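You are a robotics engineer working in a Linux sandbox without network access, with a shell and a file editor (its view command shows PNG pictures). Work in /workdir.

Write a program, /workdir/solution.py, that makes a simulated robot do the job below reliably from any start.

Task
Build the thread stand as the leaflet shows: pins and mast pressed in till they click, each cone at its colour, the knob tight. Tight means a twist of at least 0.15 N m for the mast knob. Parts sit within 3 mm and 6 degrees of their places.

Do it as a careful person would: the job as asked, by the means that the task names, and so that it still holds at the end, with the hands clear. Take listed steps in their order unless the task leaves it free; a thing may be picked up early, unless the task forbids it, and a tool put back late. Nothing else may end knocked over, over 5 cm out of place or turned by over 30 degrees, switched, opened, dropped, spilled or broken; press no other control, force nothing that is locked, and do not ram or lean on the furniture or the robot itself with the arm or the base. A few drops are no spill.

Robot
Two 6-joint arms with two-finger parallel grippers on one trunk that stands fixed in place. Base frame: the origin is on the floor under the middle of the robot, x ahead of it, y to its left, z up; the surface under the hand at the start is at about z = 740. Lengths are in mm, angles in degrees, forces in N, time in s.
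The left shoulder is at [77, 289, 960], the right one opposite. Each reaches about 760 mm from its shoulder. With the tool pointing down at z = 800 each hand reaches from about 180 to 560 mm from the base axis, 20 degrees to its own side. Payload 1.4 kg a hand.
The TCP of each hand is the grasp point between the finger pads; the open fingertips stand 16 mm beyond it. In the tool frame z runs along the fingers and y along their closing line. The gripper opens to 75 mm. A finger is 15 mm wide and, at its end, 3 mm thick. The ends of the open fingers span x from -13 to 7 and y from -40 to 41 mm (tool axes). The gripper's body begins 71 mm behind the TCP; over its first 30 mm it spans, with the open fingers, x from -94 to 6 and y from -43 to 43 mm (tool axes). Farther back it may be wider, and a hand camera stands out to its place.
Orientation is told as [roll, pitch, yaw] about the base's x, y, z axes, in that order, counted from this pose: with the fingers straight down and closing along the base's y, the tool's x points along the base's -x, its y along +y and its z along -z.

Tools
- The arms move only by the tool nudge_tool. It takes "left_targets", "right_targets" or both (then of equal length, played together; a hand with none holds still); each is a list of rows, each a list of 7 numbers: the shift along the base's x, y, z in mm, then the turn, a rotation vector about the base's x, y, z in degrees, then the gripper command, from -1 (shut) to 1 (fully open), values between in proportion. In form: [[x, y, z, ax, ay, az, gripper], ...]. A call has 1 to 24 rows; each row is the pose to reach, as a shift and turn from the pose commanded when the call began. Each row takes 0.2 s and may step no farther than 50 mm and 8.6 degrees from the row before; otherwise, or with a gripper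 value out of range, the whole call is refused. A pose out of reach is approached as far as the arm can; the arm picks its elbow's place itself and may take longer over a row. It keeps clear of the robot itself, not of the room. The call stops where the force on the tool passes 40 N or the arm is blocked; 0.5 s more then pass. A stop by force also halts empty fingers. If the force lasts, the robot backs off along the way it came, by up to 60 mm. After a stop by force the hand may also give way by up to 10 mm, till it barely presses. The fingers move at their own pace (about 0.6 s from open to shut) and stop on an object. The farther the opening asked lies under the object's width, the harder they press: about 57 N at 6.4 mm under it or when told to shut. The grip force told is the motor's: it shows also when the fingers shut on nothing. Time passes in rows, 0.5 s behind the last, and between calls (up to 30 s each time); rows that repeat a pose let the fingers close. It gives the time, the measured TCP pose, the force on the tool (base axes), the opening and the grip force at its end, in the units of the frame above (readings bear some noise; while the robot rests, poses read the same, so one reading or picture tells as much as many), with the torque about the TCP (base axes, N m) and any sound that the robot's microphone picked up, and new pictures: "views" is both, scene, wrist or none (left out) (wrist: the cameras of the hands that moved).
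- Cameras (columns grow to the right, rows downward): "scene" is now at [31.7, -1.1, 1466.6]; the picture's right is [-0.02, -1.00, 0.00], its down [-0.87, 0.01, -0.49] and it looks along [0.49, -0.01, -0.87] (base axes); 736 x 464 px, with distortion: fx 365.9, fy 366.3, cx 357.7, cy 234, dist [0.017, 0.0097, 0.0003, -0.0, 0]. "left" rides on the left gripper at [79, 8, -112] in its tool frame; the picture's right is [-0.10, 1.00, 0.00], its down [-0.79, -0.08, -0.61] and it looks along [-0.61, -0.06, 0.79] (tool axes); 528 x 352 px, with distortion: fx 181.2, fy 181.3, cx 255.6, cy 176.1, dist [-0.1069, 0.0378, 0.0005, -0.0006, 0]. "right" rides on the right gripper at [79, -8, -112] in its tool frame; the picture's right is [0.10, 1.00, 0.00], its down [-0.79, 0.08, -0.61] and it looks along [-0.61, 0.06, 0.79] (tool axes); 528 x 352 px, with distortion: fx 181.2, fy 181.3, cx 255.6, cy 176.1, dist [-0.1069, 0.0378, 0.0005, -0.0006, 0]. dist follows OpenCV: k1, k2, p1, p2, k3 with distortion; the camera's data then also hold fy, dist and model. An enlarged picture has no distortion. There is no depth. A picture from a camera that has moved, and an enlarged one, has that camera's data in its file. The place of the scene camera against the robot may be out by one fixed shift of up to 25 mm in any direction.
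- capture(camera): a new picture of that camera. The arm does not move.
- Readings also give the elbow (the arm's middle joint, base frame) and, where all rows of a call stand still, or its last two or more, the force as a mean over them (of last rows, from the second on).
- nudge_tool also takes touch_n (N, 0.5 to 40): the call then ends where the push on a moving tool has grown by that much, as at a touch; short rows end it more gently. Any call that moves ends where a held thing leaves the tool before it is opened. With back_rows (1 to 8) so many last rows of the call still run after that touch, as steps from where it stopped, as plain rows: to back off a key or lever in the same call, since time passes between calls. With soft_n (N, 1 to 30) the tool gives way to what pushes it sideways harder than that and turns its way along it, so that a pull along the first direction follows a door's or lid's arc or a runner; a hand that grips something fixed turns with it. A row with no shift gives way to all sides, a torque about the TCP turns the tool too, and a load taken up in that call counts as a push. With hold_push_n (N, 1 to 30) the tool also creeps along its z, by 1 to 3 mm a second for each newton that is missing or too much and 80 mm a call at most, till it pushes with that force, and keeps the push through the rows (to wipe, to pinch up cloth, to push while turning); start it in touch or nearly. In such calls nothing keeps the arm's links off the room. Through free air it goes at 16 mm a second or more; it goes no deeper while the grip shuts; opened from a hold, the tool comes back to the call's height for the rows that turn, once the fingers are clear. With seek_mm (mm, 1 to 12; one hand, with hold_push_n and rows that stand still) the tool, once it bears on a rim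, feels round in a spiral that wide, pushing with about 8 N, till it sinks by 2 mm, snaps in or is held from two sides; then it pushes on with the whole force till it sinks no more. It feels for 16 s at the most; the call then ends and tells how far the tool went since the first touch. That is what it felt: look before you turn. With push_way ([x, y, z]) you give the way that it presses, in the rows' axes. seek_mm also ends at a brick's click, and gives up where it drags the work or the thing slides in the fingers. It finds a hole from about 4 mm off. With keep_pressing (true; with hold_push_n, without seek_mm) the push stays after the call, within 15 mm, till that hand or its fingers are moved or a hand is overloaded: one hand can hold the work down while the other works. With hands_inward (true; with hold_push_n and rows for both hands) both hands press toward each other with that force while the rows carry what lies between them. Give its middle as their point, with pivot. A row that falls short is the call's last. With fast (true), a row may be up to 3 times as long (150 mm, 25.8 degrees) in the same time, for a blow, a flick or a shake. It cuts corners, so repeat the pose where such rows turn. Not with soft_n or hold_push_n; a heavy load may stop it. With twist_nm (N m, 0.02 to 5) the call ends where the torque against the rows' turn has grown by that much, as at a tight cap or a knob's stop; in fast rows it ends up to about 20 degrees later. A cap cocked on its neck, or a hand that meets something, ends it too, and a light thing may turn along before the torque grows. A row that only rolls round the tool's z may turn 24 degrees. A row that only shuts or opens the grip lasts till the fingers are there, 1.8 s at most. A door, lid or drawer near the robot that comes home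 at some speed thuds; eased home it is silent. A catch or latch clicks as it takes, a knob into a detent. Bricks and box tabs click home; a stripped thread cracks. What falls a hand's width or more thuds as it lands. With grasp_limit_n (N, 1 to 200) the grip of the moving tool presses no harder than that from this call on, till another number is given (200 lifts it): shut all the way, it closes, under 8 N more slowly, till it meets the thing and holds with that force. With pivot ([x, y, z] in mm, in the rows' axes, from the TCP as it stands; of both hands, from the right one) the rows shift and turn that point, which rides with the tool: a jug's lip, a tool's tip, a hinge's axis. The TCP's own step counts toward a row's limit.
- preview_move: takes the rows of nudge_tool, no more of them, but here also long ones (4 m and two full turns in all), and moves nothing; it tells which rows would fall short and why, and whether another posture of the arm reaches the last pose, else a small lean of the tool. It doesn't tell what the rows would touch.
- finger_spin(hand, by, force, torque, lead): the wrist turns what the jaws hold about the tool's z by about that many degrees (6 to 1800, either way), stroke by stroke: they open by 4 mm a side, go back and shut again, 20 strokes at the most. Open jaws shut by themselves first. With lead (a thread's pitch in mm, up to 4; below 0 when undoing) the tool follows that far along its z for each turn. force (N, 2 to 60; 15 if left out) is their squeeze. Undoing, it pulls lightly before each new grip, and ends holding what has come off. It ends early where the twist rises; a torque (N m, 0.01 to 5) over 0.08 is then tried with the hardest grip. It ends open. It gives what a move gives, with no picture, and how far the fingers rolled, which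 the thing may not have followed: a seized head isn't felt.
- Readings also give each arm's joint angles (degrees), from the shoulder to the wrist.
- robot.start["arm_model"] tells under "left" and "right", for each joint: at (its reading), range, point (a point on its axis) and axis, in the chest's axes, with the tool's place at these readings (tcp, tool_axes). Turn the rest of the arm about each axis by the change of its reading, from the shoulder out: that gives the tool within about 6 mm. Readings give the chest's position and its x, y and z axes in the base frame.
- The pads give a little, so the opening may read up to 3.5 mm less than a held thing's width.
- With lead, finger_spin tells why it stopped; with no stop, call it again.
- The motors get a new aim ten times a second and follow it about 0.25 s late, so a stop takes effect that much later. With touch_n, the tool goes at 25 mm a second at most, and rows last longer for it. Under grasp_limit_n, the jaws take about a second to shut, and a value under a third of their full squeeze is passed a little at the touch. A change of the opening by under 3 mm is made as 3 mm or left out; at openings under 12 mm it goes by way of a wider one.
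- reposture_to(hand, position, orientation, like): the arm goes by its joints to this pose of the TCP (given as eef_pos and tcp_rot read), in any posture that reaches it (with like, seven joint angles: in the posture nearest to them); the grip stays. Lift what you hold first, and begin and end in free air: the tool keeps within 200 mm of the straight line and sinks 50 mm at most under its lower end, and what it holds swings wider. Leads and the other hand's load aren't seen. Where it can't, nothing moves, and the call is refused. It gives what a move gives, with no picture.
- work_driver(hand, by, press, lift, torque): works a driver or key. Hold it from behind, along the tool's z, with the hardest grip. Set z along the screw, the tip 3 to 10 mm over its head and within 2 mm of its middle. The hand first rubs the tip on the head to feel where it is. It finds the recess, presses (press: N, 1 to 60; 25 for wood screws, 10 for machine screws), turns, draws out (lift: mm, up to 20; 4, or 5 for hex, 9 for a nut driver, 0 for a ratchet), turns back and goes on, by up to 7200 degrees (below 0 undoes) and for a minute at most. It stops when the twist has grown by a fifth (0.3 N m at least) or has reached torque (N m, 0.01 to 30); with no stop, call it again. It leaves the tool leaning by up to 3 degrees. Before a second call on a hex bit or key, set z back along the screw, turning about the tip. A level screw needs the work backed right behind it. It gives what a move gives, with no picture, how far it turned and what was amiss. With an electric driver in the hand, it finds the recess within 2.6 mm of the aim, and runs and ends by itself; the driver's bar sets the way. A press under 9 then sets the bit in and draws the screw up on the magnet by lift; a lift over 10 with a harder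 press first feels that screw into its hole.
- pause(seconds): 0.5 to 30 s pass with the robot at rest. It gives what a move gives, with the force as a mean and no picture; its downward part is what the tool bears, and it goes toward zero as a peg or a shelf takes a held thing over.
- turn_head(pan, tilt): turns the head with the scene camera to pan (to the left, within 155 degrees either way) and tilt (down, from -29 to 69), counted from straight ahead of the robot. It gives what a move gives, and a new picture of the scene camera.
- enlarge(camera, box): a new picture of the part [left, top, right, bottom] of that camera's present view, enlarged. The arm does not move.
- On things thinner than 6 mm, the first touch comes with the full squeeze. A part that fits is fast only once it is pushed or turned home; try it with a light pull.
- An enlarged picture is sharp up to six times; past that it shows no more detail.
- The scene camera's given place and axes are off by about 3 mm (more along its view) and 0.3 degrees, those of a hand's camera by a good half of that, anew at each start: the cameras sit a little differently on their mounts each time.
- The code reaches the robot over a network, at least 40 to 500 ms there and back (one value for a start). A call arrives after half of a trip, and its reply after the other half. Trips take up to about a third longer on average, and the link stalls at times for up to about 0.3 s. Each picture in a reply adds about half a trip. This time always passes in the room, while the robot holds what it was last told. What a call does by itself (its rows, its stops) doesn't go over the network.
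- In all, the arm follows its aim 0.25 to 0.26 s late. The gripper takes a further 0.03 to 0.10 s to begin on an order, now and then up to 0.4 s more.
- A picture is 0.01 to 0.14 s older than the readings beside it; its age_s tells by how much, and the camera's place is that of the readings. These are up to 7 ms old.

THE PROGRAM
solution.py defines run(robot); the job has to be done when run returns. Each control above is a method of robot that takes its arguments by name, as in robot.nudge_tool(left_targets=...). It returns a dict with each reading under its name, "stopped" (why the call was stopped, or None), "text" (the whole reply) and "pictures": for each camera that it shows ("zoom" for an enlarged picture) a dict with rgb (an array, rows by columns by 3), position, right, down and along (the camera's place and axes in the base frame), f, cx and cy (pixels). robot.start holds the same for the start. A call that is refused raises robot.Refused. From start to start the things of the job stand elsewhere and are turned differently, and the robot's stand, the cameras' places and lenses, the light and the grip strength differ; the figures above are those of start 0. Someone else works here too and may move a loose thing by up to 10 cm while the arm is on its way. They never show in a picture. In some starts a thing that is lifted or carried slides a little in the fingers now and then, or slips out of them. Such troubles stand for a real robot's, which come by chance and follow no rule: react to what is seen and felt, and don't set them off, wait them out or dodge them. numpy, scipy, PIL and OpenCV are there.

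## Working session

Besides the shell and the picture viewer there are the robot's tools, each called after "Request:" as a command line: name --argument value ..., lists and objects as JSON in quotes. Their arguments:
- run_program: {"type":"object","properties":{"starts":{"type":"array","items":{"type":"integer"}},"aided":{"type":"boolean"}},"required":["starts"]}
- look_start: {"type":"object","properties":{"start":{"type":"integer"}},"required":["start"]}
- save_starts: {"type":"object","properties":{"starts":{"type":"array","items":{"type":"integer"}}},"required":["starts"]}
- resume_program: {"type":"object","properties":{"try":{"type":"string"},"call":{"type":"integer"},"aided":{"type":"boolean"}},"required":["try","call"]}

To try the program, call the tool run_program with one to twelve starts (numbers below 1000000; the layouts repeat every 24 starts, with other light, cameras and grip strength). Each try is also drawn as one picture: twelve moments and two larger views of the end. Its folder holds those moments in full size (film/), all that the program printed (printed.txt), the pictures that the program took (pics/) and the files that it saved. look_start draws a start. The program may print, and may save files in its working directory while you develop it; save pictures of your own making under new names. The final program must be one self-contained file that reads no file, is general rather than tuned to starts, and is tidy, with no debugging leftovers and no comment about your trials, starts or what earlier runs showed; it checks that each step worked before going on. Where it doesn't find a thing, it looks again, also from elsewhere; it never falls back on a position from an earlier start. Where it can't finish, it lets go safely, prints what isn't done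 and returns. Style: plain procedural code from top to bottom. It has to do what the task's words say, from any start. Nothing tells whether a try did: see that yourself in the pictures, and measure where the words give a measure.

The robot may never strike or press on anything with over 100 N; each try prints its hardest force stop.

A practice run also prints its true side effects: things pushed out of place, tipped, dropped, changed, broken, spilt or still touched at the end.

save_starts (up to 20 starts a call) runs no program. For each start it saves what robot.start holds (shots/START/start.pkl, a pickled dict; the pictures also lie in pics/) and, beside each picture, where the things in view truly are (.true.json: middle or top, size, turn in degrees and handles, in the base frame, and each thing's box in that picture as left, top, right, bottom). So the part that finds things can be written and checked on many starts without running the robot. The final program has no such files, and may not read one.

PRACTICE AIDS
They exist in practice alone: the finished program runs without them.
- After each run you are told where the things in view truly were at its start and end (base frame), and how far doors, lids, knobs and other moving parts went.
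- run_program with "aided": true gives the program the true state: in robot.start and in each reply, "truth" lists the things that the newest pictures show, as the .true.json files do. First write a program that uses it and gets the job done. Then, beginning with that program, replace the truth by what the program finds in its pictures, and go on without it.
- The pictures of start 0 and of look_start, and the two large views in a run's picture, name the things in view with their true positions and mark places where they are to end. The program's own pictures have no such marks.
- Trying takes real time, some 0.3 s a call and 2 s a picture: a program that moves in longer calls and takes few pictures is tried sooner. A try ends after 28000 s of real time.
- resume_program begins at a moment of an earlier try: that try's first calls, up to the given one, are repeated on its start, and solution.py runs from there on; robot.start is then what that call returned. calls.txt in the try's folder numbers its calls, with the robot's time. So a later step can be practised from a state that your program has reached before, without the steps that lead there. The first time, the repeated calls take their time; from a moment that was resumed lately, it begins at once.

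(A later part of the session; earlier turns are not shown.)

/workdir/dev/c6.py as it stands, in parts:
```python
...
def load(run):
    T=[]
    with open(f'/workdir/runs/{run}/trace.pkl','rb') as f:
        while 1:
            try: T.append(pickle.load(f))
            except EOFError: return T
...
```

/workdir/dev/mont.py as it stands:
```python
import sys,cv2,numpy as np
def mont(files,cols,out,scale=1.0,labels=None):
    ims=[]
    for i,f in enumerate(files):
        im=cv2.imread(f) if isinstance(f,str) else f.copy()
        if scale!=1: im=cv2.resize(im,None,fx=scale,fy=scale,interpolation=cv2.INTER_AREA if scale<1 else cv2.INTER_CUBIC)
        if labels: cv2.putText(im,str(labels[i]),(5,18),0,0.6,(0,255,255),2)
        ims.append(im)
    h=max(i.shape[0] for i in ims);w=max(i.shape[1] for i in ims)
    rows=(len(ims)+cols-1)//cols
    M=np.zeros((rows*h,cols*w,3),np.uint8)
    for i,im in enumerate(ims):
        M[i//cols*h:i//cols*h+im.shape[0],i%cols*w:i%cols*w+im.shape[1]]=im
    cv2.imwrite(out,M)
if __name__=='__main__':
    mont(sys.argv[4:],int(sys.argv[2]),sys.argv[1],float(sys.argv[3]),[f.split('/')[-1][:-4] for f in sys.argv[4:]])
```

```bash
cd /workdir/dev && sed -n 85,128p src/80_handling.py | grep -v '#DEV'; cat src/20_arms.py | grep -v '#DEV'
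```

```text
    for x, y, z, yaw, tilt in ((-170, -50, 200, 0, 15), (-130, 10, 140, -25, 30), (-120, -110, 130, 25, 35)):
        place = on_base(x, y * side_of(hand), z)[0]
        travel(hand, within_reach(hand, (place, leaning(heading(place - shoulder(hand)) + yaw * side_of(hand), tilt))))
        find_mount(hand, fingers)
        view = locate(hand)
        if hand not in S['grey'] and view['located']:
            balance(view)
    if hand not in S['grey']:
        raise Trouble(f'the {hand} camera does not find the base')
    park(hand)


def lower(hand, goal, point=(0, 0, 0), touch=9.):
    """Takes a point of the tool gently down as for a pose; returns how much is left, and whether it touched."""
    goal = shifted(tool(hand), miss_of(hand, goal, point))
    for _ in range(4):
        before = tool(hand)[0][2]
        stopped = move(hand, goal, shift=5., touch_n=touch)
        left = -miss_of(hand, goal, point)[2]
        if not stopped or left < 1.5 or before - tool(hand)[0][2] < 1.5 or S[hand]['lost']:
            break
    return left, bool(stopped)


def lift(hand, height, pace=16.):
    """Takes the tool straight up, as far as its reach allows; returns why it stopped."""
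    poses = [within_reach(hand, raised(tool(hand), share * height)) for share in (.3, .6, 1)]
    return move(hand, *poses, shift=pace, rest=0)


def holds_something(hand):
    thing = S[hand]['holds']
    return thing is not None and not S[hand]['lost'] and thing['width'] - 6 < opening(hand) < thing['width'] + 5


def check_hold(hand):
    if not holds_something(hand):
        raise Trouble(f'the {S[hand]["holds"]["kind"]} is not between the fingers')


def depth_play(view, point, spread):
    """The play of a camera that is unsure only of how far away a point is."""
    ray = unit(point - view['pose'][0])
    return .01 * EYE3 + spread ** 2 * np.outer(ray, ray)

# ---------------------------------------------------------------- the arms

UPPER_ARM, FOREARM, FOREARM_BEND, WRIST = 264., 252.24, 13.76, 74.
TCP_FROM_WRIST = np.array([44., 0., 166.3])
JOINT_LOW = np.array([-140., -80., 2., -88., 2., -118.])
JOINT_HIGH = np.array([140., 115., 175., 88., 178., 118.])
JOINT_PLAY = np.array([.05, .27, .12, .52, .52, .55])

# Spread of the errors of a reading: six joint offsets, a shift, the camera's mount (shift and turn)
# and a remainder (shift and turn) that holds only near the present posture.
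ERROR_SPREAD = np.array([.6, .6, .6, 3, 3, 3, 15, 15, 15, .4, .4, .4, .3, .3, .3, .7, .7, .7, .17, .17, .17])

# What play in the joints or a load can add to that remainder.
SLACK = np.r_[np.zeros(15), 3, 3, 3, .8, .8, .8]


def side_of(hand):
    return 1. if hand == 'right' else -1.


def other(hand):
    return 'left' if hand == 'right' else 'right'


def shoulder(hand):
    return S[hand]['shoulder']


def joints(hand, pose):
    """The joint angles for a read pose, and how far the arm is stretched between shoulder and wrist."""
    side = side_of(hand)
    x, y, z = np.moveaxis(pose[0] - pose[1] @ TCP_FROM_WRIST - shoulder(hand), -1, 0)
    azimuth = np.arctan2(y, x)
    ahead, left, up = np.moveaxis(pose[1], (-2, -1), (0, 1))
    outward = np.cos(azimuth) * ahead + np.sin(azimuth) * left
    across = np.cos(azimuth) * left - np.sin(azimuth) * ahead
    sway = -np.arcsin(np.clip(across[2], -1, 1))
    pitch = np.arctan2(outward[2], up[2]) % (2 * np.pi)
    roll = np.arctan2(across[0], across[1])
    out, high = np.hypot(x, y) - 20 - WRIST * np.sin(pitch), z - WRIST * np.cos(pitch)
    stretch = np.hypot(out, high)
    bend = np.arccos(np.clip((stretch ** 2 - UPPER_ARM ** 2 - FOREARM ** 2) / (2 * UPPER_ARM * FOREARM), -1, 1))
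    slope = np.arctan2(out, high) - np.arctan2(FOREARM * np.sin(bend), UPPER_ARM + FOREARM * np.cos(bend))
    elbow = bend + np.radians(FOREARM_BEND)
    angles = [side * azimuth, slope, elbow, pitch - slope - elbow, np.pi / 2 + side * sway, side * roll]
    return np.degrees(np.stack(angles, -1)), stretch


def forward(hand, angles):
    side = side_of(hand)
    slopes = np.radians([angles[1], angles[1] + angles[2] - FOREARM_BEND, angles[1:4].sum()])
    links = np.array([UPPER_ARM, FOREARM, WRIST])
    plane = about_z(side * angles[0])
    axes = plane @ turn([0, angles[1:4].sum(), 0]) @ turn([side * (angles[4] - 90), 0, 0]) @ about_z(side * angles[5])
    wrist = shoulder(hand) + plane @ [20 + links @ np.sin(slopes), 0, links @ np.cos(slopes)]
    return wrist + axes @ TCP_FROM_WRIST, axes


def true_of(hand, read, errors=None):
    """Where the tool truly is at a read pose."""
    e = S[hand]['errors'] if errors is None else errors
    place, axes = forward(hand, joints(hand, read)[0] + e[:6])
    return displaced((place + e[6:9] + axes @ e[9:12], axes @ turn(e[12:15])), e[15:])


def joints_for(hand, true):
    """The joint readings at which the tool truly has a pose, and the arm's stretch there."""
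    e = S[hand]['errors']
    place, axes = displaced(true, -e[15:])
    axes = axes @ turn(-e[12:15])
    angles, stretch = joints(hand, (place - e[6:9] - axes @ e[9:12], axes))
    return angles - e[:6], stretch


def reach_margin(hand, true):
    """What is left to the arm's limits at a pose, in mm of stretch or thirds of a degree."""
    angles, stretch = joints_for(hand, true)
    angular = 3 * np.minimum(angles - JOINT_LOW, JOINT_HIGH - angles).min(-1)
    return np.minimum(np.minimum(512 - stretch, stretch - 170), angular)


def reading(hand):
    roll, pitch, yaw = S['reading'][hand + '_tcp_rot']
    axes = about_z(yaw) @ turn([0, pitch, 0]) @ turn([roll, 0, 0]) @ DOWN
    return np.array(S['reading'][hand + '_eef_pos'], float), axes


def tool(hand):
    return true_of(hand, reading(hand))


def opening(hand):
    return float(S['reading'][hand + '_gripper_width'])


def start_arms():
    for hand in HANDS:
        start = S['robot'].start
        picture = start['pictures'][hand]
        read = reading(hand)
        axis = np.array(start['chest position'], float) + start['arm_model'][hand]['point'][0]
        S[hand] = dict(
            shoulder=np.array([axis[0], axis[1], start['chest position'][2]]), command=read, grip=1., holds=None,
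            lost=False, errors=np.zeros(21), doubt=np.diag(ERROR_SPREAD ** 2), checked_at=None, lens=picture,
            mount=compose(inverse(read), camera_pose(picture)))


def read_angles(hand):
    return joints(hand, reading(hand))[0]


def send(hand, reads, grips=None, views='none', **options):
    """Plays read poses, 24 rows to a call, till something stops the hand; returns the last reply."""
    arm = S[hand]
    grips = [arm['grip']] * len(reads) if grips is None else grips
    for first in range(0, len(reads), 24):
        last = min(first + 24, len(reads)) - 1
        rows = [[float(v) for v in (*difference(reads[k], arm['command']), grips[k])] for k in range(first, last + 1)]
        S['reading'] = reply = S['robot'].nudge_tool(**{hand + '_targets': rows}, views=views, **options)
        S['heard'] += reply['text'].partition('heard:')[2].partition('\n')[0]
        arm['command'], arm['grip'] = reads[last], grips[last]
        if reply['stopped'] or 'out of reach' in reply['text']:
            arm['command'] = reading(hand)
            arm['lost'] = arm['lost'] or 'left the tool' in (reply['stopped'] or '')
            break
    return reply


def rows_to(start, end, shift=48., angle=8.3):
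    step = difference(end, start)
    count = int(np.ceil(max(length(step[:3]) / shift, length(step[3:]) / angle, 1e-6)))
    return [between(start, end, (k + 1) / count) for k in range(count)]


def drive(hand, postures, rest=1, **options):
    """Commands one set of joint angles after the other, and repeats the last."""
    reads = [S[hand]['command']]
    for angles in postures:
        reads += rows_to(reads[-1], forward(hand, angles))
    return send(hand, reads[1:] + reads[-1:] * rest, **options)


def move(hand, *poses, shift=38., **options):
    """Moves through true poses, with a little more for the joints' friction; returns why it stopped."""
    path = [tool(hand)]
    for pose in poses:
        path += rows_to(path[-1], pose, shift, 7.)
    angles = joints_for(hand, stacked(path))[0]
    return drive(hand, angles[1:] + JOINT_PLAY * np.clip(np.diff(angles, axis=0) / .1, -1, 1), **options)['stopped']


def anchor(hand):
    """In free air a command lies no farther off than the joints' friction allows; returns the rest, taken as sag."""
    angles = read_angles(hand)
    lead = joints(hand, S[hand]['command'])[0] - angles
    allowed = np.clip(lead, -JOINT_PLAY, JOINT_PLAY)
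    S[hand]['command'] = forward(hand, angles + allowed)
    return lead - allowed


def is_hindered():
    """Whether the last move fell short of a pose out of reach, or had the forearm leaning on something."""
    return any(words in S['reading']['text'] for words in ('out of reach', 'leant on'))


def miss_of(hand, goal, point):
    """The way from a point of the tool to where a pose would have it."""
    return compose(goal, (point, EYE3))[0] - compose(tool(hand), (point, EYE3))[0]


def joint_slopes(hand, angles, point):
    """How a point of the tool moves with each joint, in mm a degree."""
    return jacobian(lambda a: compose(forward(hand, a), (point, EYE3))[0], angles)[1]


def settle(hand, goal, within=1., point=(0, 0, 0), along=UP, tries=12):
    """Creeps up to a true pose till a point of the tool is near a line through its place, or the tool touches.

    The wrist's joints stick too much for small steps, so these are left to the first three.
    Where the arm stays behind by more than it can sag, something is in its way and the push is taken back.
    """
    behind = np.zeros(6)
    for attempt in range(tries):
        behind += anchor(hand)
        angles, miss = read_angles(hand), miss_of(hand, goal, point)
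        slopes = joint_slopes(hand, angles, point)
        if length(slopes @ behind) > 18:
            drive(hand, [angles - behind], rest=2)
            anchor(hand)
            break
        askew = length(difference(goal, tool(hand))[3:]) > 1.2 + attempt / 10
        if length(miss - miss[2] * along) < within + attempt / 15 and abs(miss[2]) < 1.5 + attempt / 10 and not askew:
            break
        way = joints_for(hand, goal)[0] - angles if askew else np.r_[.8 * np.linalg.solve(slopes[:, :3], miss), 0, 0, 0]
        target = angles + way + JOINT_PLAY * np.clip(way / .1, -1, 1)
        if drive(hand, [target], rest=2, touch_n=10)['stopped'] or is_hindered():
            break


def grip_for(width):
    return float(np.clip(width / 37.5 - 1, -1, 1))


def set_opening(hand, width, **options):
    return send(hand, [S[hand]['command']] * 2, [grip_for(width)] * 2, **options)
```

```bash
cd /workdir/runs && f(){ for n in "${@:2}"; do echo 037_start$1/pics/${n}_zoom.png; done; }; python3 ../dev/mont.py /tmp/a172.png 4 0.55 $(f 172 803 806 814 821 830 831 832 835) && python3 ../dev/mont.py /tmp/a176.png 4 0.55 $(f 176 763 766 769 776 784 798 799 800) && python3 ../dev/mont.py /tmp/a178.png 4 0.55 $(f 178 725 726 730 731 735 736 740 741); ls 037_start178/pics | grep png | sed -n '/^6[4-9]/p;/^7[0-2]/p' | tr '\n' ' '; sed -n '610,704p' 037_start178/calls.txt | awk '{printf "%s:%s:%s ", $1,$2,substr($4,1,1)}'
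```

```text
643_zoom.png 644_zoom.png 648_zoom.png 649_zoom.png 654_zoom.png 655_zoom.png 656_zoom.png 657_zoom.png 660_zoom.png 661_zoom.png 669_zoom.png 670_zoom.png 671_zoom.png 673_zoom.png 678_zoom.png 679_zoom.png 684_zoom.png 685_zoom.png 686_zoom.png 688_zoom.png 694_zoom.png 695_zoom.png 699_zoom.png 700_zoom.png 701_zoom.png 703_zoom.png 709_zoom.png 710_zoom.png 714_zoom.png 715_zoom.png 718_zoom.png 719_zoom.png 725_zoom.png 726_zoom.png 610:967.3:n 611:969.3:n 612:970.6:n 613:972.5:n 614:973.6:n 615:974.9:n 616:979.8:n 617:980.0:e 618:980.4:e 619:980.7:e 620:982.8:n 621:983.1:e 622:984.6:n 623:985.9:n 624:987.3:n 625:988.8:n 626:989.0:e 627:989.5:e 628:992.0:n 629:993.4:n 630:994.7:n 631:994.9:e 632:995.3:e 633:995.6:e 634:997.8:n 635:998.0:e 636:999.6:n 637:1001.0:n 638:1002.3:n 639:1003.6:n 640:1005.2:n 641:1005.4:e 642:1006.0:e 643:1008.6:n 644:1009.9:n 645:1011.2:n 646:1011.5:e 647:1011.8:e 648:1012.2:e 649:1014.4:n 650:1014.6:e 651:1016.0:n 652:1017.4:n 653:1018.7:n 654:1020.0:n 655:1021.6:n 656:1021.8:e 657:1022.3:e 658:1024.9:n 659:1026.2:n 660:1031.8:n 661:1032.0:e 662:1032.4:e 663:1038.7:n 664:1039.8:n 665:1040.0:e 666:1040.4:e 667:1049.7:n 668:1050.8:n 669:1056.5:n 670:1057.4:n 671:1057.6:e 672:1058.0:e 673:1064.2:n 674:1065.1:n 675:1068.8:n 676:1069.0:e 677:1069.3:e 678:1073.5:n 679:1079.4:n 680:1080.7:n 681:1080.9:e 682:1081.3:e 683:1087.5:n 684:1088.8:n 685:1093.0:n 686:1093.3:e 687:1093.6:e 688:1098.6:n 689:1104.5:n 690:1106.0:n 691:1106.2:e 692:1106.6:e 693:1112.7:n 694:1114.5:n 695:1118.1:n 696:1118.3:e 697:1118.7:e 698:1122.9:n 699:1127.0:n 700:1127.2:e 701:1127.6:e 702:1132.1:n 703:1135.0:n 704:1135.2:e 
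```

View /tmp/a172.png

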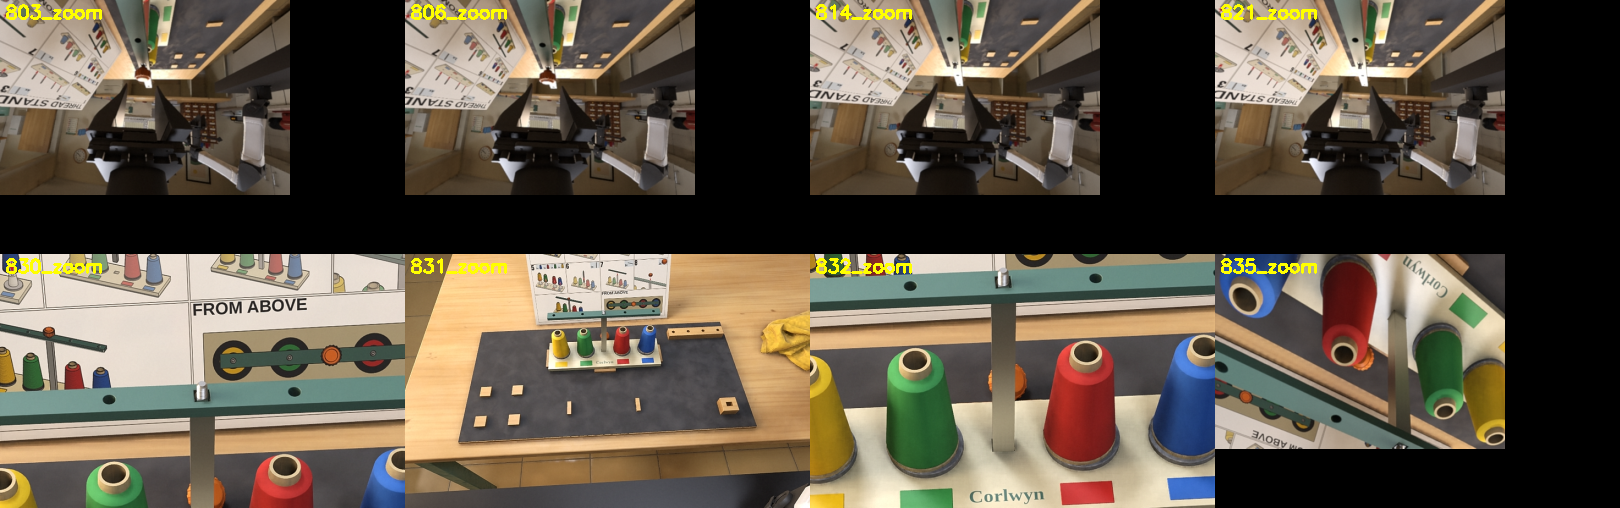

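View /tmp/a176.png

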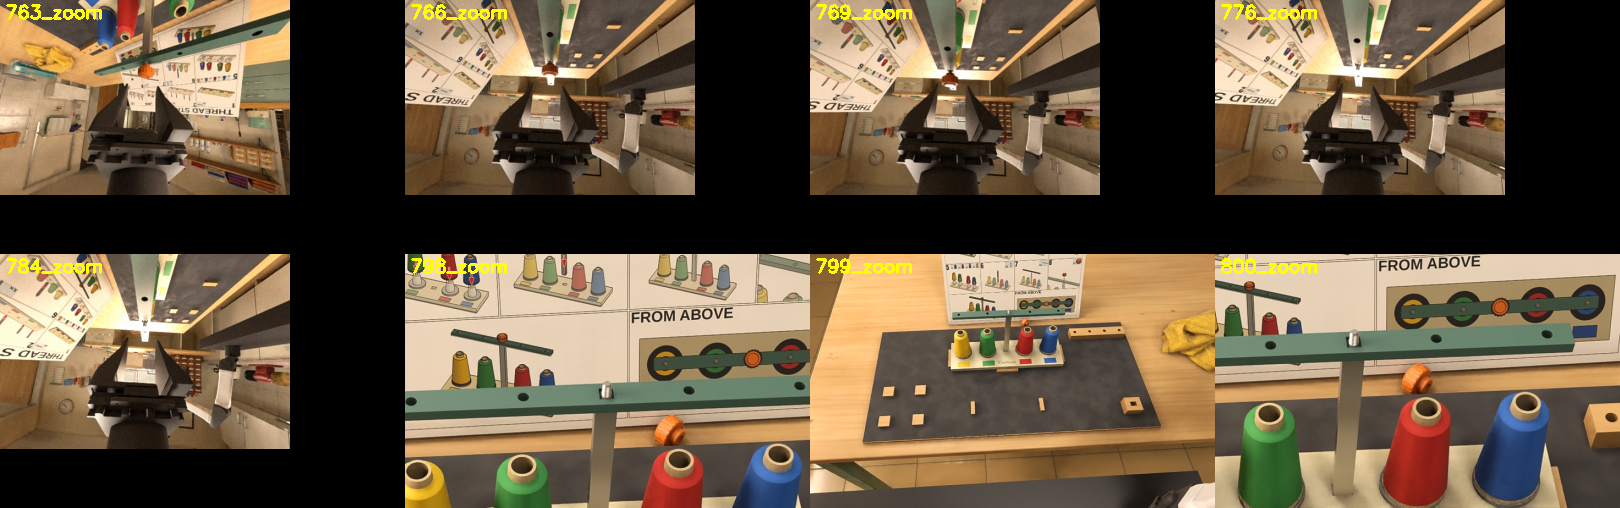

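```bash
cd /workdir/runs && cat > /tmp/crop.py <<'E'
import sys,cv2,numpy as np,json
sys.path.insert(0,'/workdir/dev')
from mont import mont
# crop.py out run x y z half pics...
def crop(run,n,p,half=30,size=300):
    f=f'/workdir/runs/{run}/pics/{n:03d}_zoom'
    im=cv2.imread(f+'.png');c=json.load(open(f+'.json'))
    hsv=cv2.cvtColor(im,cv2.COLOR_BGR2HSV)
    return im,c
E
f(){ for n in "${@:2}"; do echo 037_start$1/pics/${n}_zoom.png; done; }; python3 ../dev/mont.py /tmp/a172.png 4 0.65 $(f 172 779 780 781 783 789 790 796 797 798 801) && python3 ../dev/mont.py /tmp/a176.png 4 0.65 $(f 176 742 743 744 746 752 753 757 758 759) && python3 ../dev/mont.py /tmp/a178.png 4 0.65 $(f 178 669 670 671 673 678 679 684 685 686 688 694 695 699 700 701 703 709 710 714 715 718 719)
```

```text
(no output)
```

View /tmp/a172.png

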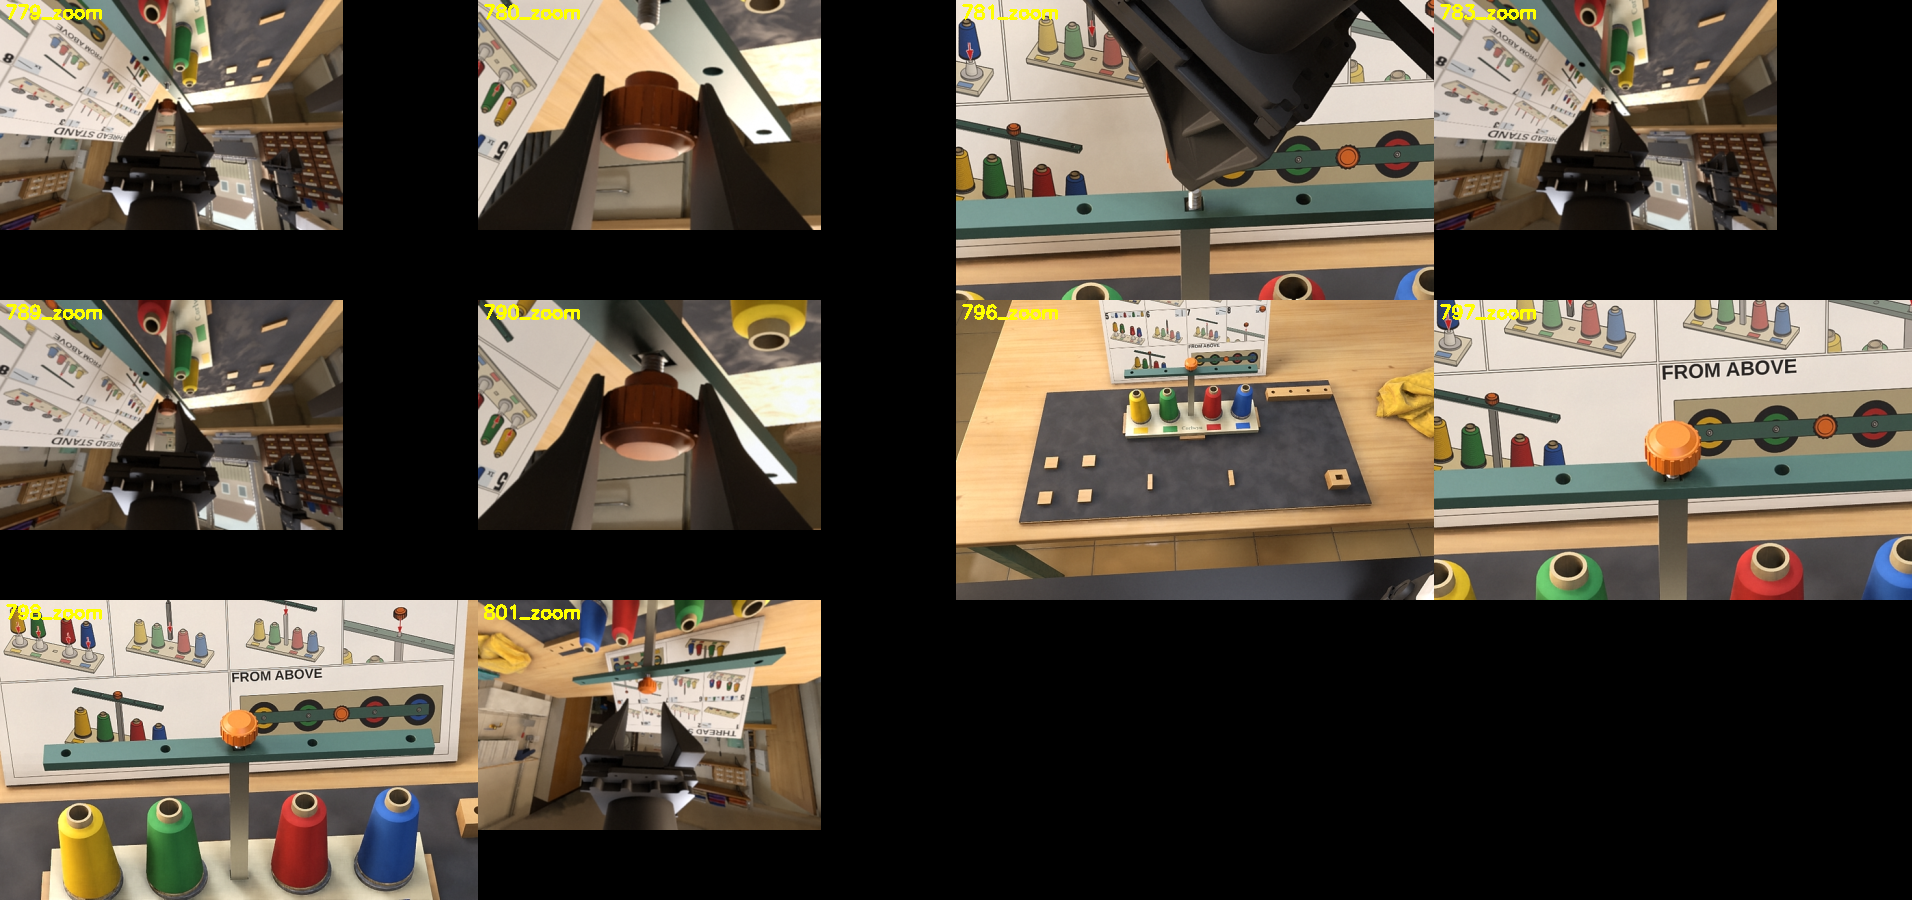

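View /tmp/a176.png

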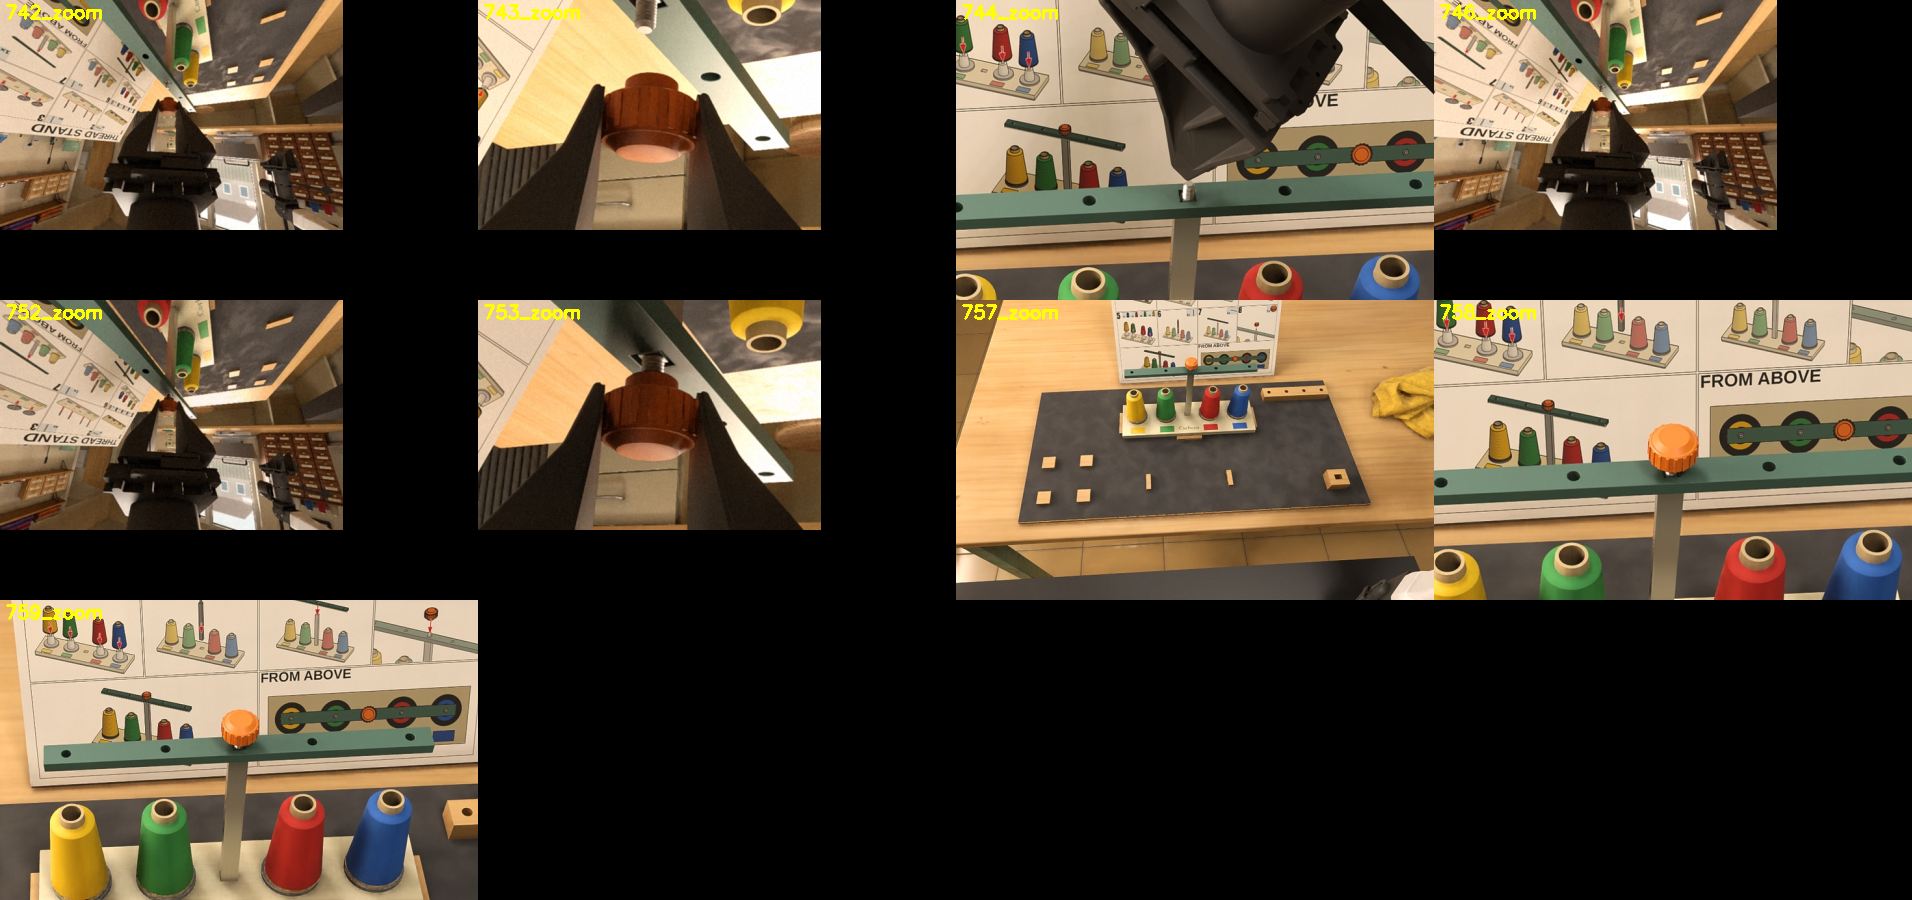

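View /tmp/a178.png

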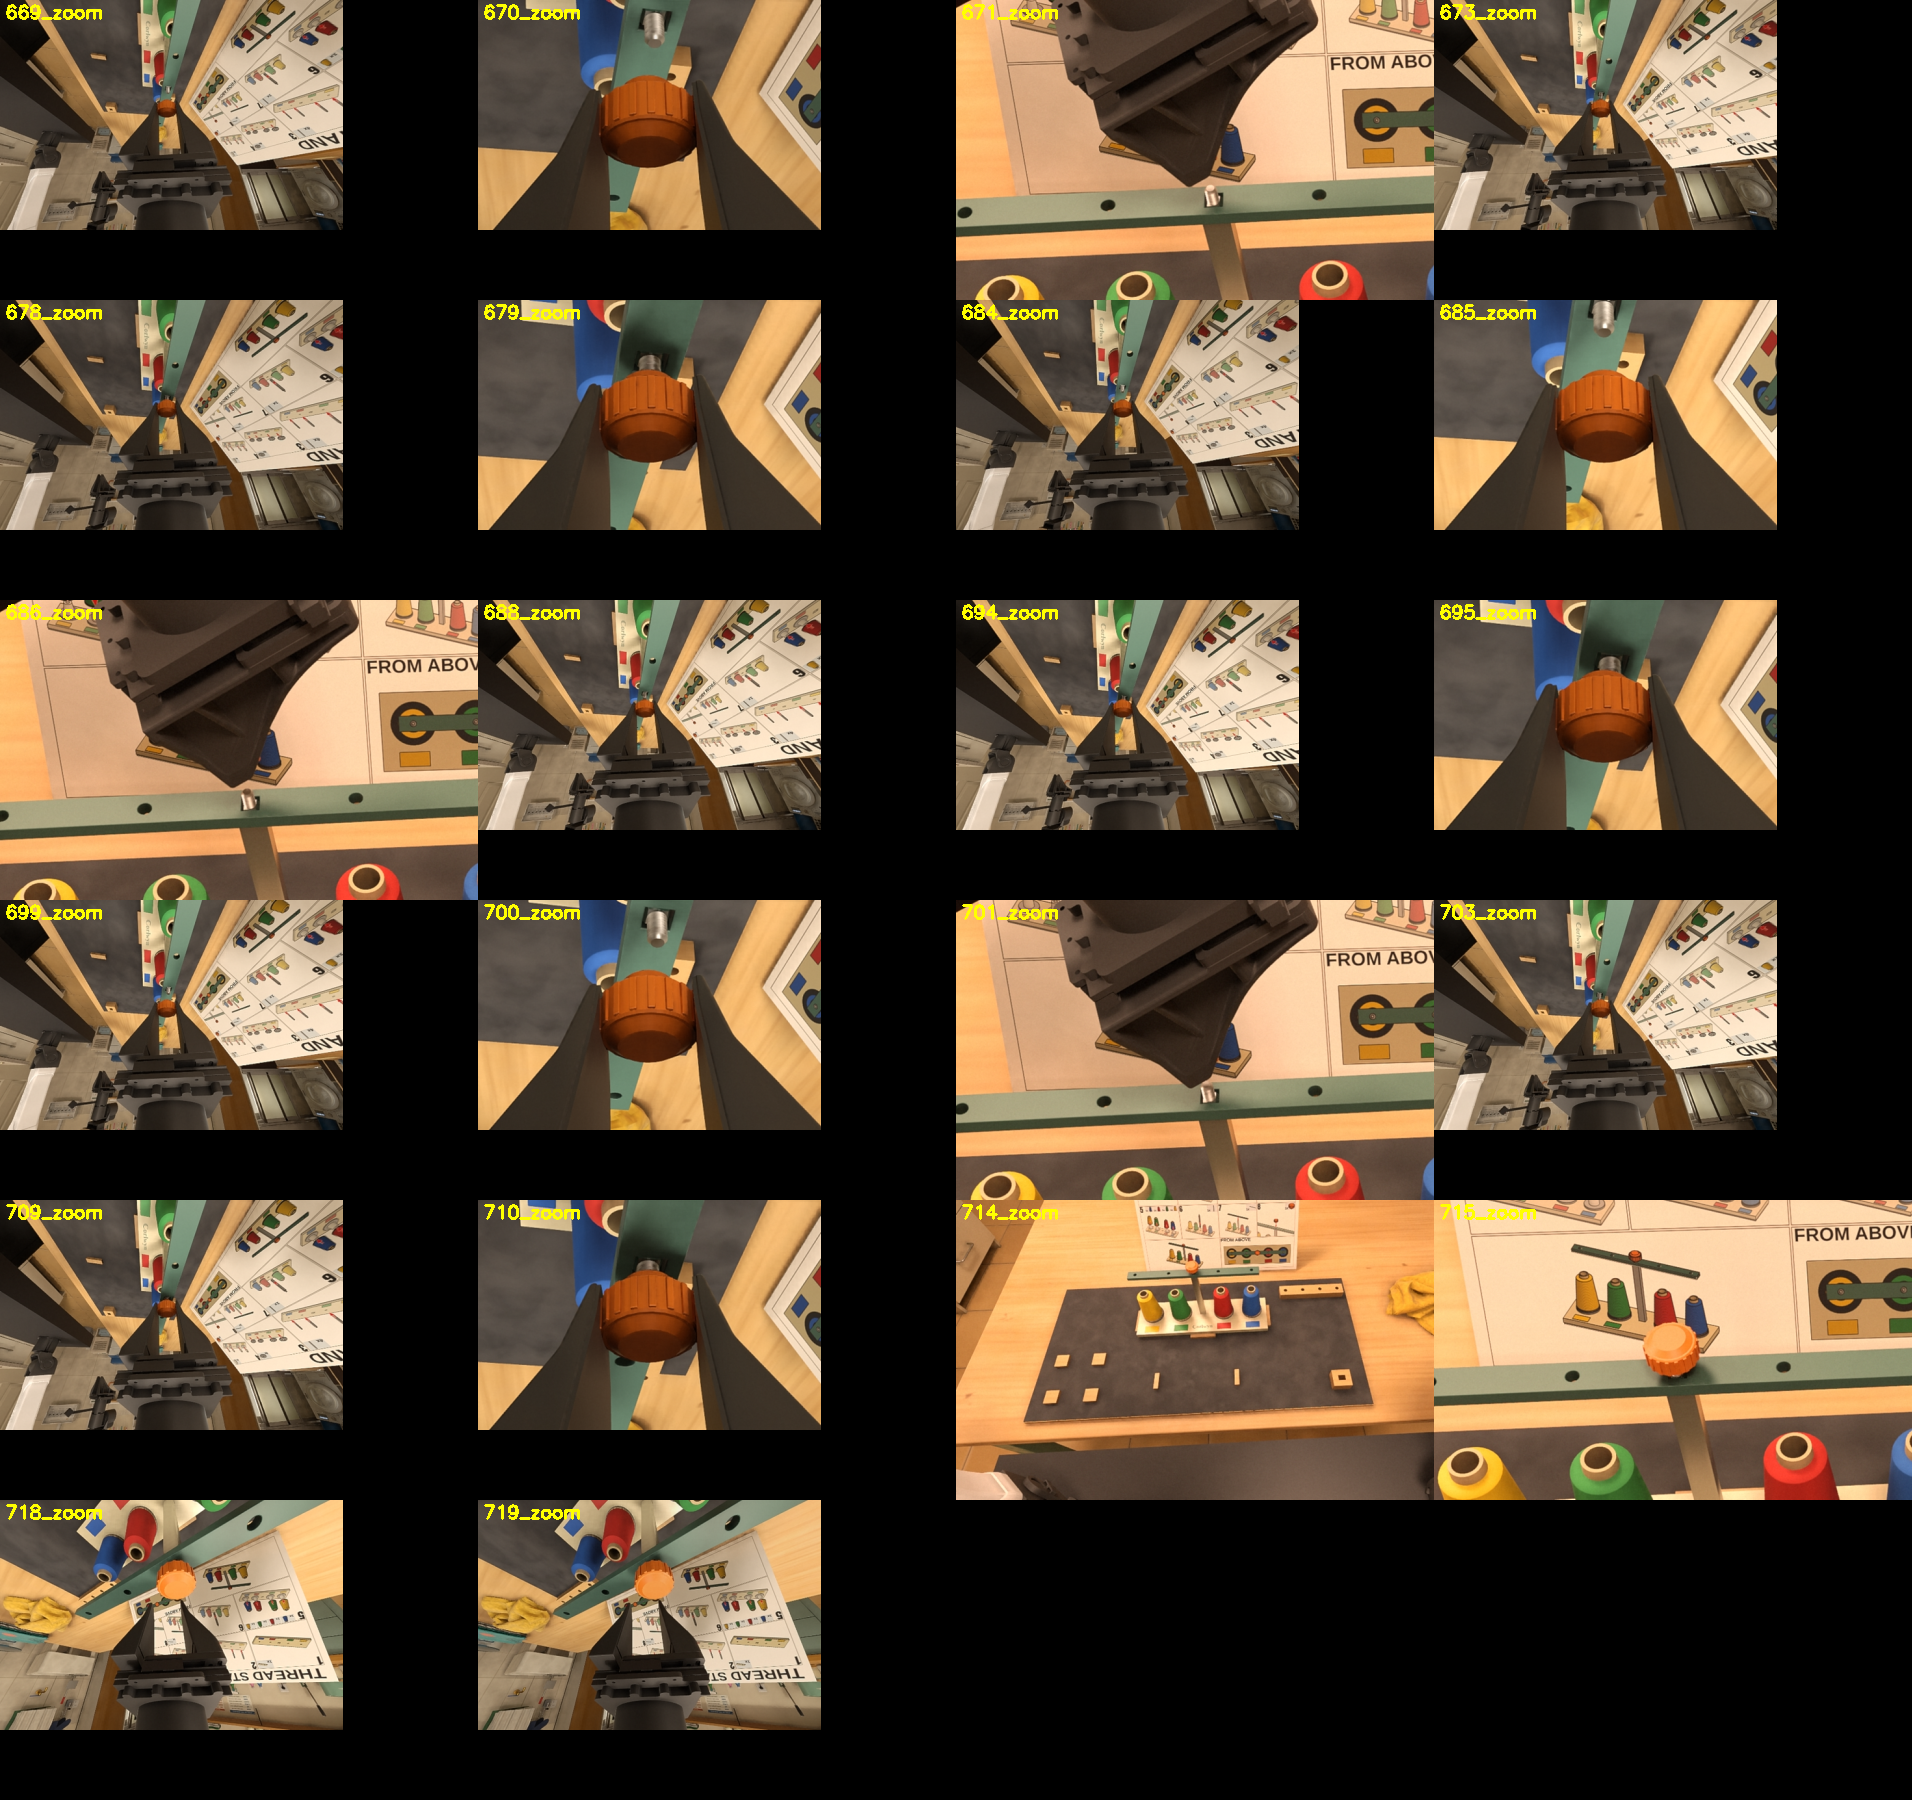

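```bash
cd /workdir/runs && for r in 035_start147 035_start150 035_start169 033_start124 033_start125; do echo == $r; awk '/plan.*knob/{p=1} p' $r/log.txt | cut -c1-260 | grep -v -i '^.\{0,14\}locate' | head -32; done; sed -n 1,101p ../dev/src/05_dev.py | grep -n "def \|state" | head -30
```

```text
== 035_start147
== 035_start150
== 035_start169
== 033_start124
== 033_start125
5:def log(*a):
9:def dump(name, view, *edge_sets):
15:def drawn(thing, view, pose=None):
18:def pack(v):
24:def unpack(v):
30:def keep(name, view, **more):
41:def restore(data, robot=None):
54:def note(what, *a):
67:    if what == 'state': state(*a)
73:        state(hand, f'press {force}', goal)
86:    def __init__(s, robot): s.r = robot; s.start = robot.start; s.Refused = robot.Refused
87:    def __getattr__(s, name):
88:        def call(**kw):
99:def state(hand, tag='', goal=None):
```

```bash
cd /workdir/runs && grep -n -i knob 035_start147/log.txt | head -12 | cut -c1-200; n=$(grep -n "PLAN.*knob\|knob.*cost" 035_start147/log.txt | head -1 | cut -d: -f1); echo $n; sed -n 54,101p ../dev/src/05_dev.py; grep -n '#DEV' ../dev/src/80_handling.py | cut -c1-170
```

```text
9:[8 5s] found knob 0.97 [-143. -266.  -18.] [-0.  0.  1.]
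595:[693 975s] say inspect knob 0.98 0.76 [ 0.5  0.1 -0.   0.1 -0.1  0. ] False
596:[693 975s] ==== PLAN knob right 9.2 from [-143. -266.  -18.] up to [  0.   0. 162.] last grip [-5.6 -3.3 20.7] tilt 23 margin 80 J [-25.  19. 136.  11.  72. -56.] > tilt 23 margin 47 J [ 18.  35. 
599:[696 981s] take knob [ 0.3  0.3  0.3 -0.6 -1.4 -0. ] 0.59 ev 0.92 w 39.1
606:[705 992s] held knob [-0.1  0.1 -0.3 -0.4  0.6  0.1] 0.75 ev 0.55 w 24.2
612:[717 1005s] held knob [-0.6  0.   0.5  0.2 -1.5 -0.1] 0.76 ev 0.54 w 24.2
615:[722 1014s] say inspect knob 0.97 0.72 [ 0.7 -0.7 -0.  -0.1  0.1 -0. ] False
616:[722 1014s] say DONE knob [ 0.7 -0.7 -0. ]
715:[919 1391s] say knob height 0.97 0.3
596
def note(what, *a):
    if what in ('settle', 'travel', 'say', 'odd'): log(what, *a)
    if what == 'locate':
        view, edges, spread, x, share, count = a
        log('locate', view['camera'], 'WIDE' if spread > 1 else '', x, share, count)
    if what == 'located' and not a[0]['located']: log('locate FAILED'); dump('nolocate', a[0], marks_in(a[0]))
    if what == 'before':
        name, thing, views = a; S['was'] = thing['pose']
        keep(name, views[0], thing=thing, **({'second': views[1]} if name == 'held' and len(views) > 1 else {}))
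    if what == 'after':
        name, thing, views, share, hand = a; t = inverse(tool(hand)) if name == 'held' else (np.zeros(3), EYE3)
        log(name, tint_of(thing), difference(compose(t, thing['pose']), compose(t, S['was'])), share, 'ev', evidence(views[0], thing), 'w', opening(hand))
        for k, view in enumerate(views[:1 + (name == 'held')]): dump(name + 'H' * k, view, drawn(thing, view, S['was']), drawn(thing, view))
    if what == 'state': state(*a)
    if what == 'look':
        hand, thing = a
        if thing['kind'] in STEEL: p = held_pose(hand); v = close_up(hand, p[0], 30); dump('gauge', v, drawn(thing, v, p))
    if what == 'press':
        hand, force, goal, give = a; r = S['reading']; q = read_angles(hand)
        state(hand, f'press {force}', goal)
        _, J = jacobian(lambda x: difference(forward(hand, x), forward(hand, q)), q)
        tau = np.degrees(J[:3].T @ r[hand + '_force']) / 1000 + J[3:].T @ r[hand + '_ft_torque']
        log('   lead', joints(hand, S[hand]['command'])[0] - q, 'tau', tau, 'off', q - joints_for(hand, goal)[0])
    if what == 'plan':
        m = a[0]; h = m['hand']
        one = lambda t: f"tilt {np.degrees(np.arccos(-t[1][2,2])):.0f} margin {reach_margin(h,t):.0f} J {joints_for(h,t)[0].round()}"
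        log('==== PLAN', tint_of(m['thing']), h, m['cost'], 'from', (m['thing']['pose'][0] - S['base'][0]).round(), 'up' if is_upright(m['thing']) else 'LYING', 'to', (m['place'][0] - S['base'][0]).round(), 'last' if m['last'] else 'VIA', 'grip', compose(inverse(m['thing']['pose']), m['take'])[0], one(m['take']), '>', one(m['give']), f'cpu {time.process_time():.0f}')
    if what == 'found':
        thing, view, score = a; log('found', tint_of(thing), score, *([(thing['pose'][0] - S['base'][0]).round(), thing['pose'][1][:, 2]] if thing['pose'] else []))
    if what == 'view':
        name, view, things = a; dump(name, view, *[np.vstack([drawn(t, view) for t in things if t['pose'] is not None] + [np.zeros((0, 12))])]); keep(name, view)
class Spy:
    def __init__(s, robot): s.r = robot; s.start = robot.start; s.Refused = robot.Refused
    def __getattr__(s, name):
        def call(**kw):
            S['calls'] = S.get('calls', 0) + 1
            r = getattr(s.r, name)(**kw)
            if name == 'nudge_tool':
                with open('trace.pkl', 'ab') as f: pickle.dump((S['calls'], kw, {k: x for k, x in r.items() if k not in ('pictures', 'text', 'truth')}, {h: (S[h]['command'], S[h]['shoulder']) for h in HANDS}), f)
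            if 'truth' in r: S['truth'] = r['truth']
            known = ('time', 'left_', 'right_', 'chest', 'head', 'left joints', 'right joints')
            extra = [l for l in r['text'].split('\n') if not l.startswith(known)]
            if name != 'enlarge' and (extra or r['stopped']): log('  SAYS', name, r['stopped'], '|', ' | '.join(l for l in extra if not r['stopped'] or r['stopped'] not in l))
            return r
        return call
def state(hand, tag='', goal=None):
    r = S['reading']; t = tool(hand)
    log(tag, hand, 'at', t[0], 'miss' if goal else '', difference(t, goal) if goal else '', 'F', r[hand + '_force'], 'T', r[hand + '_ft_torque'], 'w', r[hand + '_gripper_width'], 'g', r[hand + '_grip_force'])
57:    note('travel', hand, level, pull, best[0], len(best[1]))  #DEV
71:        note('say', 'FELL SHORT', difference(goal, tool(hand)))  #DEV
166:    note('before', 'held', thing, views)  #DEV
175:    note('after', 'held', thing, views, share, hand)  #DEV
176:    note('say', 'groups', [round(fit[0], 2) for fit in fits]) if len(fits) > 1 else None  #DEV
190:    note('look', hand, thing)  #DEV
227:    note('before', 'take', thing, [view])  #DEV
229:    note('after', 'take', thing, [view], share, hand)  #DEV
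258:    note('state', hand, 'shut', grasp)  #DEV
282:        note('press', hand, force, seat, give)  #DEV
286:    note('press', hand, 'eased', seat, give)  #DEV
295:    note('say', 'PULL', tool(hand)[0] - before[0], S['reading'][hand + '_force'], caught)  #DEV
315:    note('say', 'dipped', miss_of(hand, mouth, foot), S['reading'][hand + '_force'])  #DEV
321:    note('say', 'dip', miss, 'read', miss_of(hand, mouth, foot), 'tilt', np.degrees(np.arccos(min(axes[2, 2], 1))), S['reading'][hand + '_force'])  #DEV
329:        note('say', 'foot is lower', miss[2])  #DEV
351:        note('say', 'bar above its seat', above)  #DEV
358:        note('state', hand, 'lowered', goal)  #DEV
362:    note('state', hand, 'lowered', goal)  #DEV
378:        note('say', 'replan', difference(pose, step['give']), costs)  #DEV
407:        note('say', 'offer', ahead, aside)  #DEV
460:                note('say', 'putting back', place[0] - S['base'][0])  #DEV
465:            note('say', 'laying down')  #DEV
```

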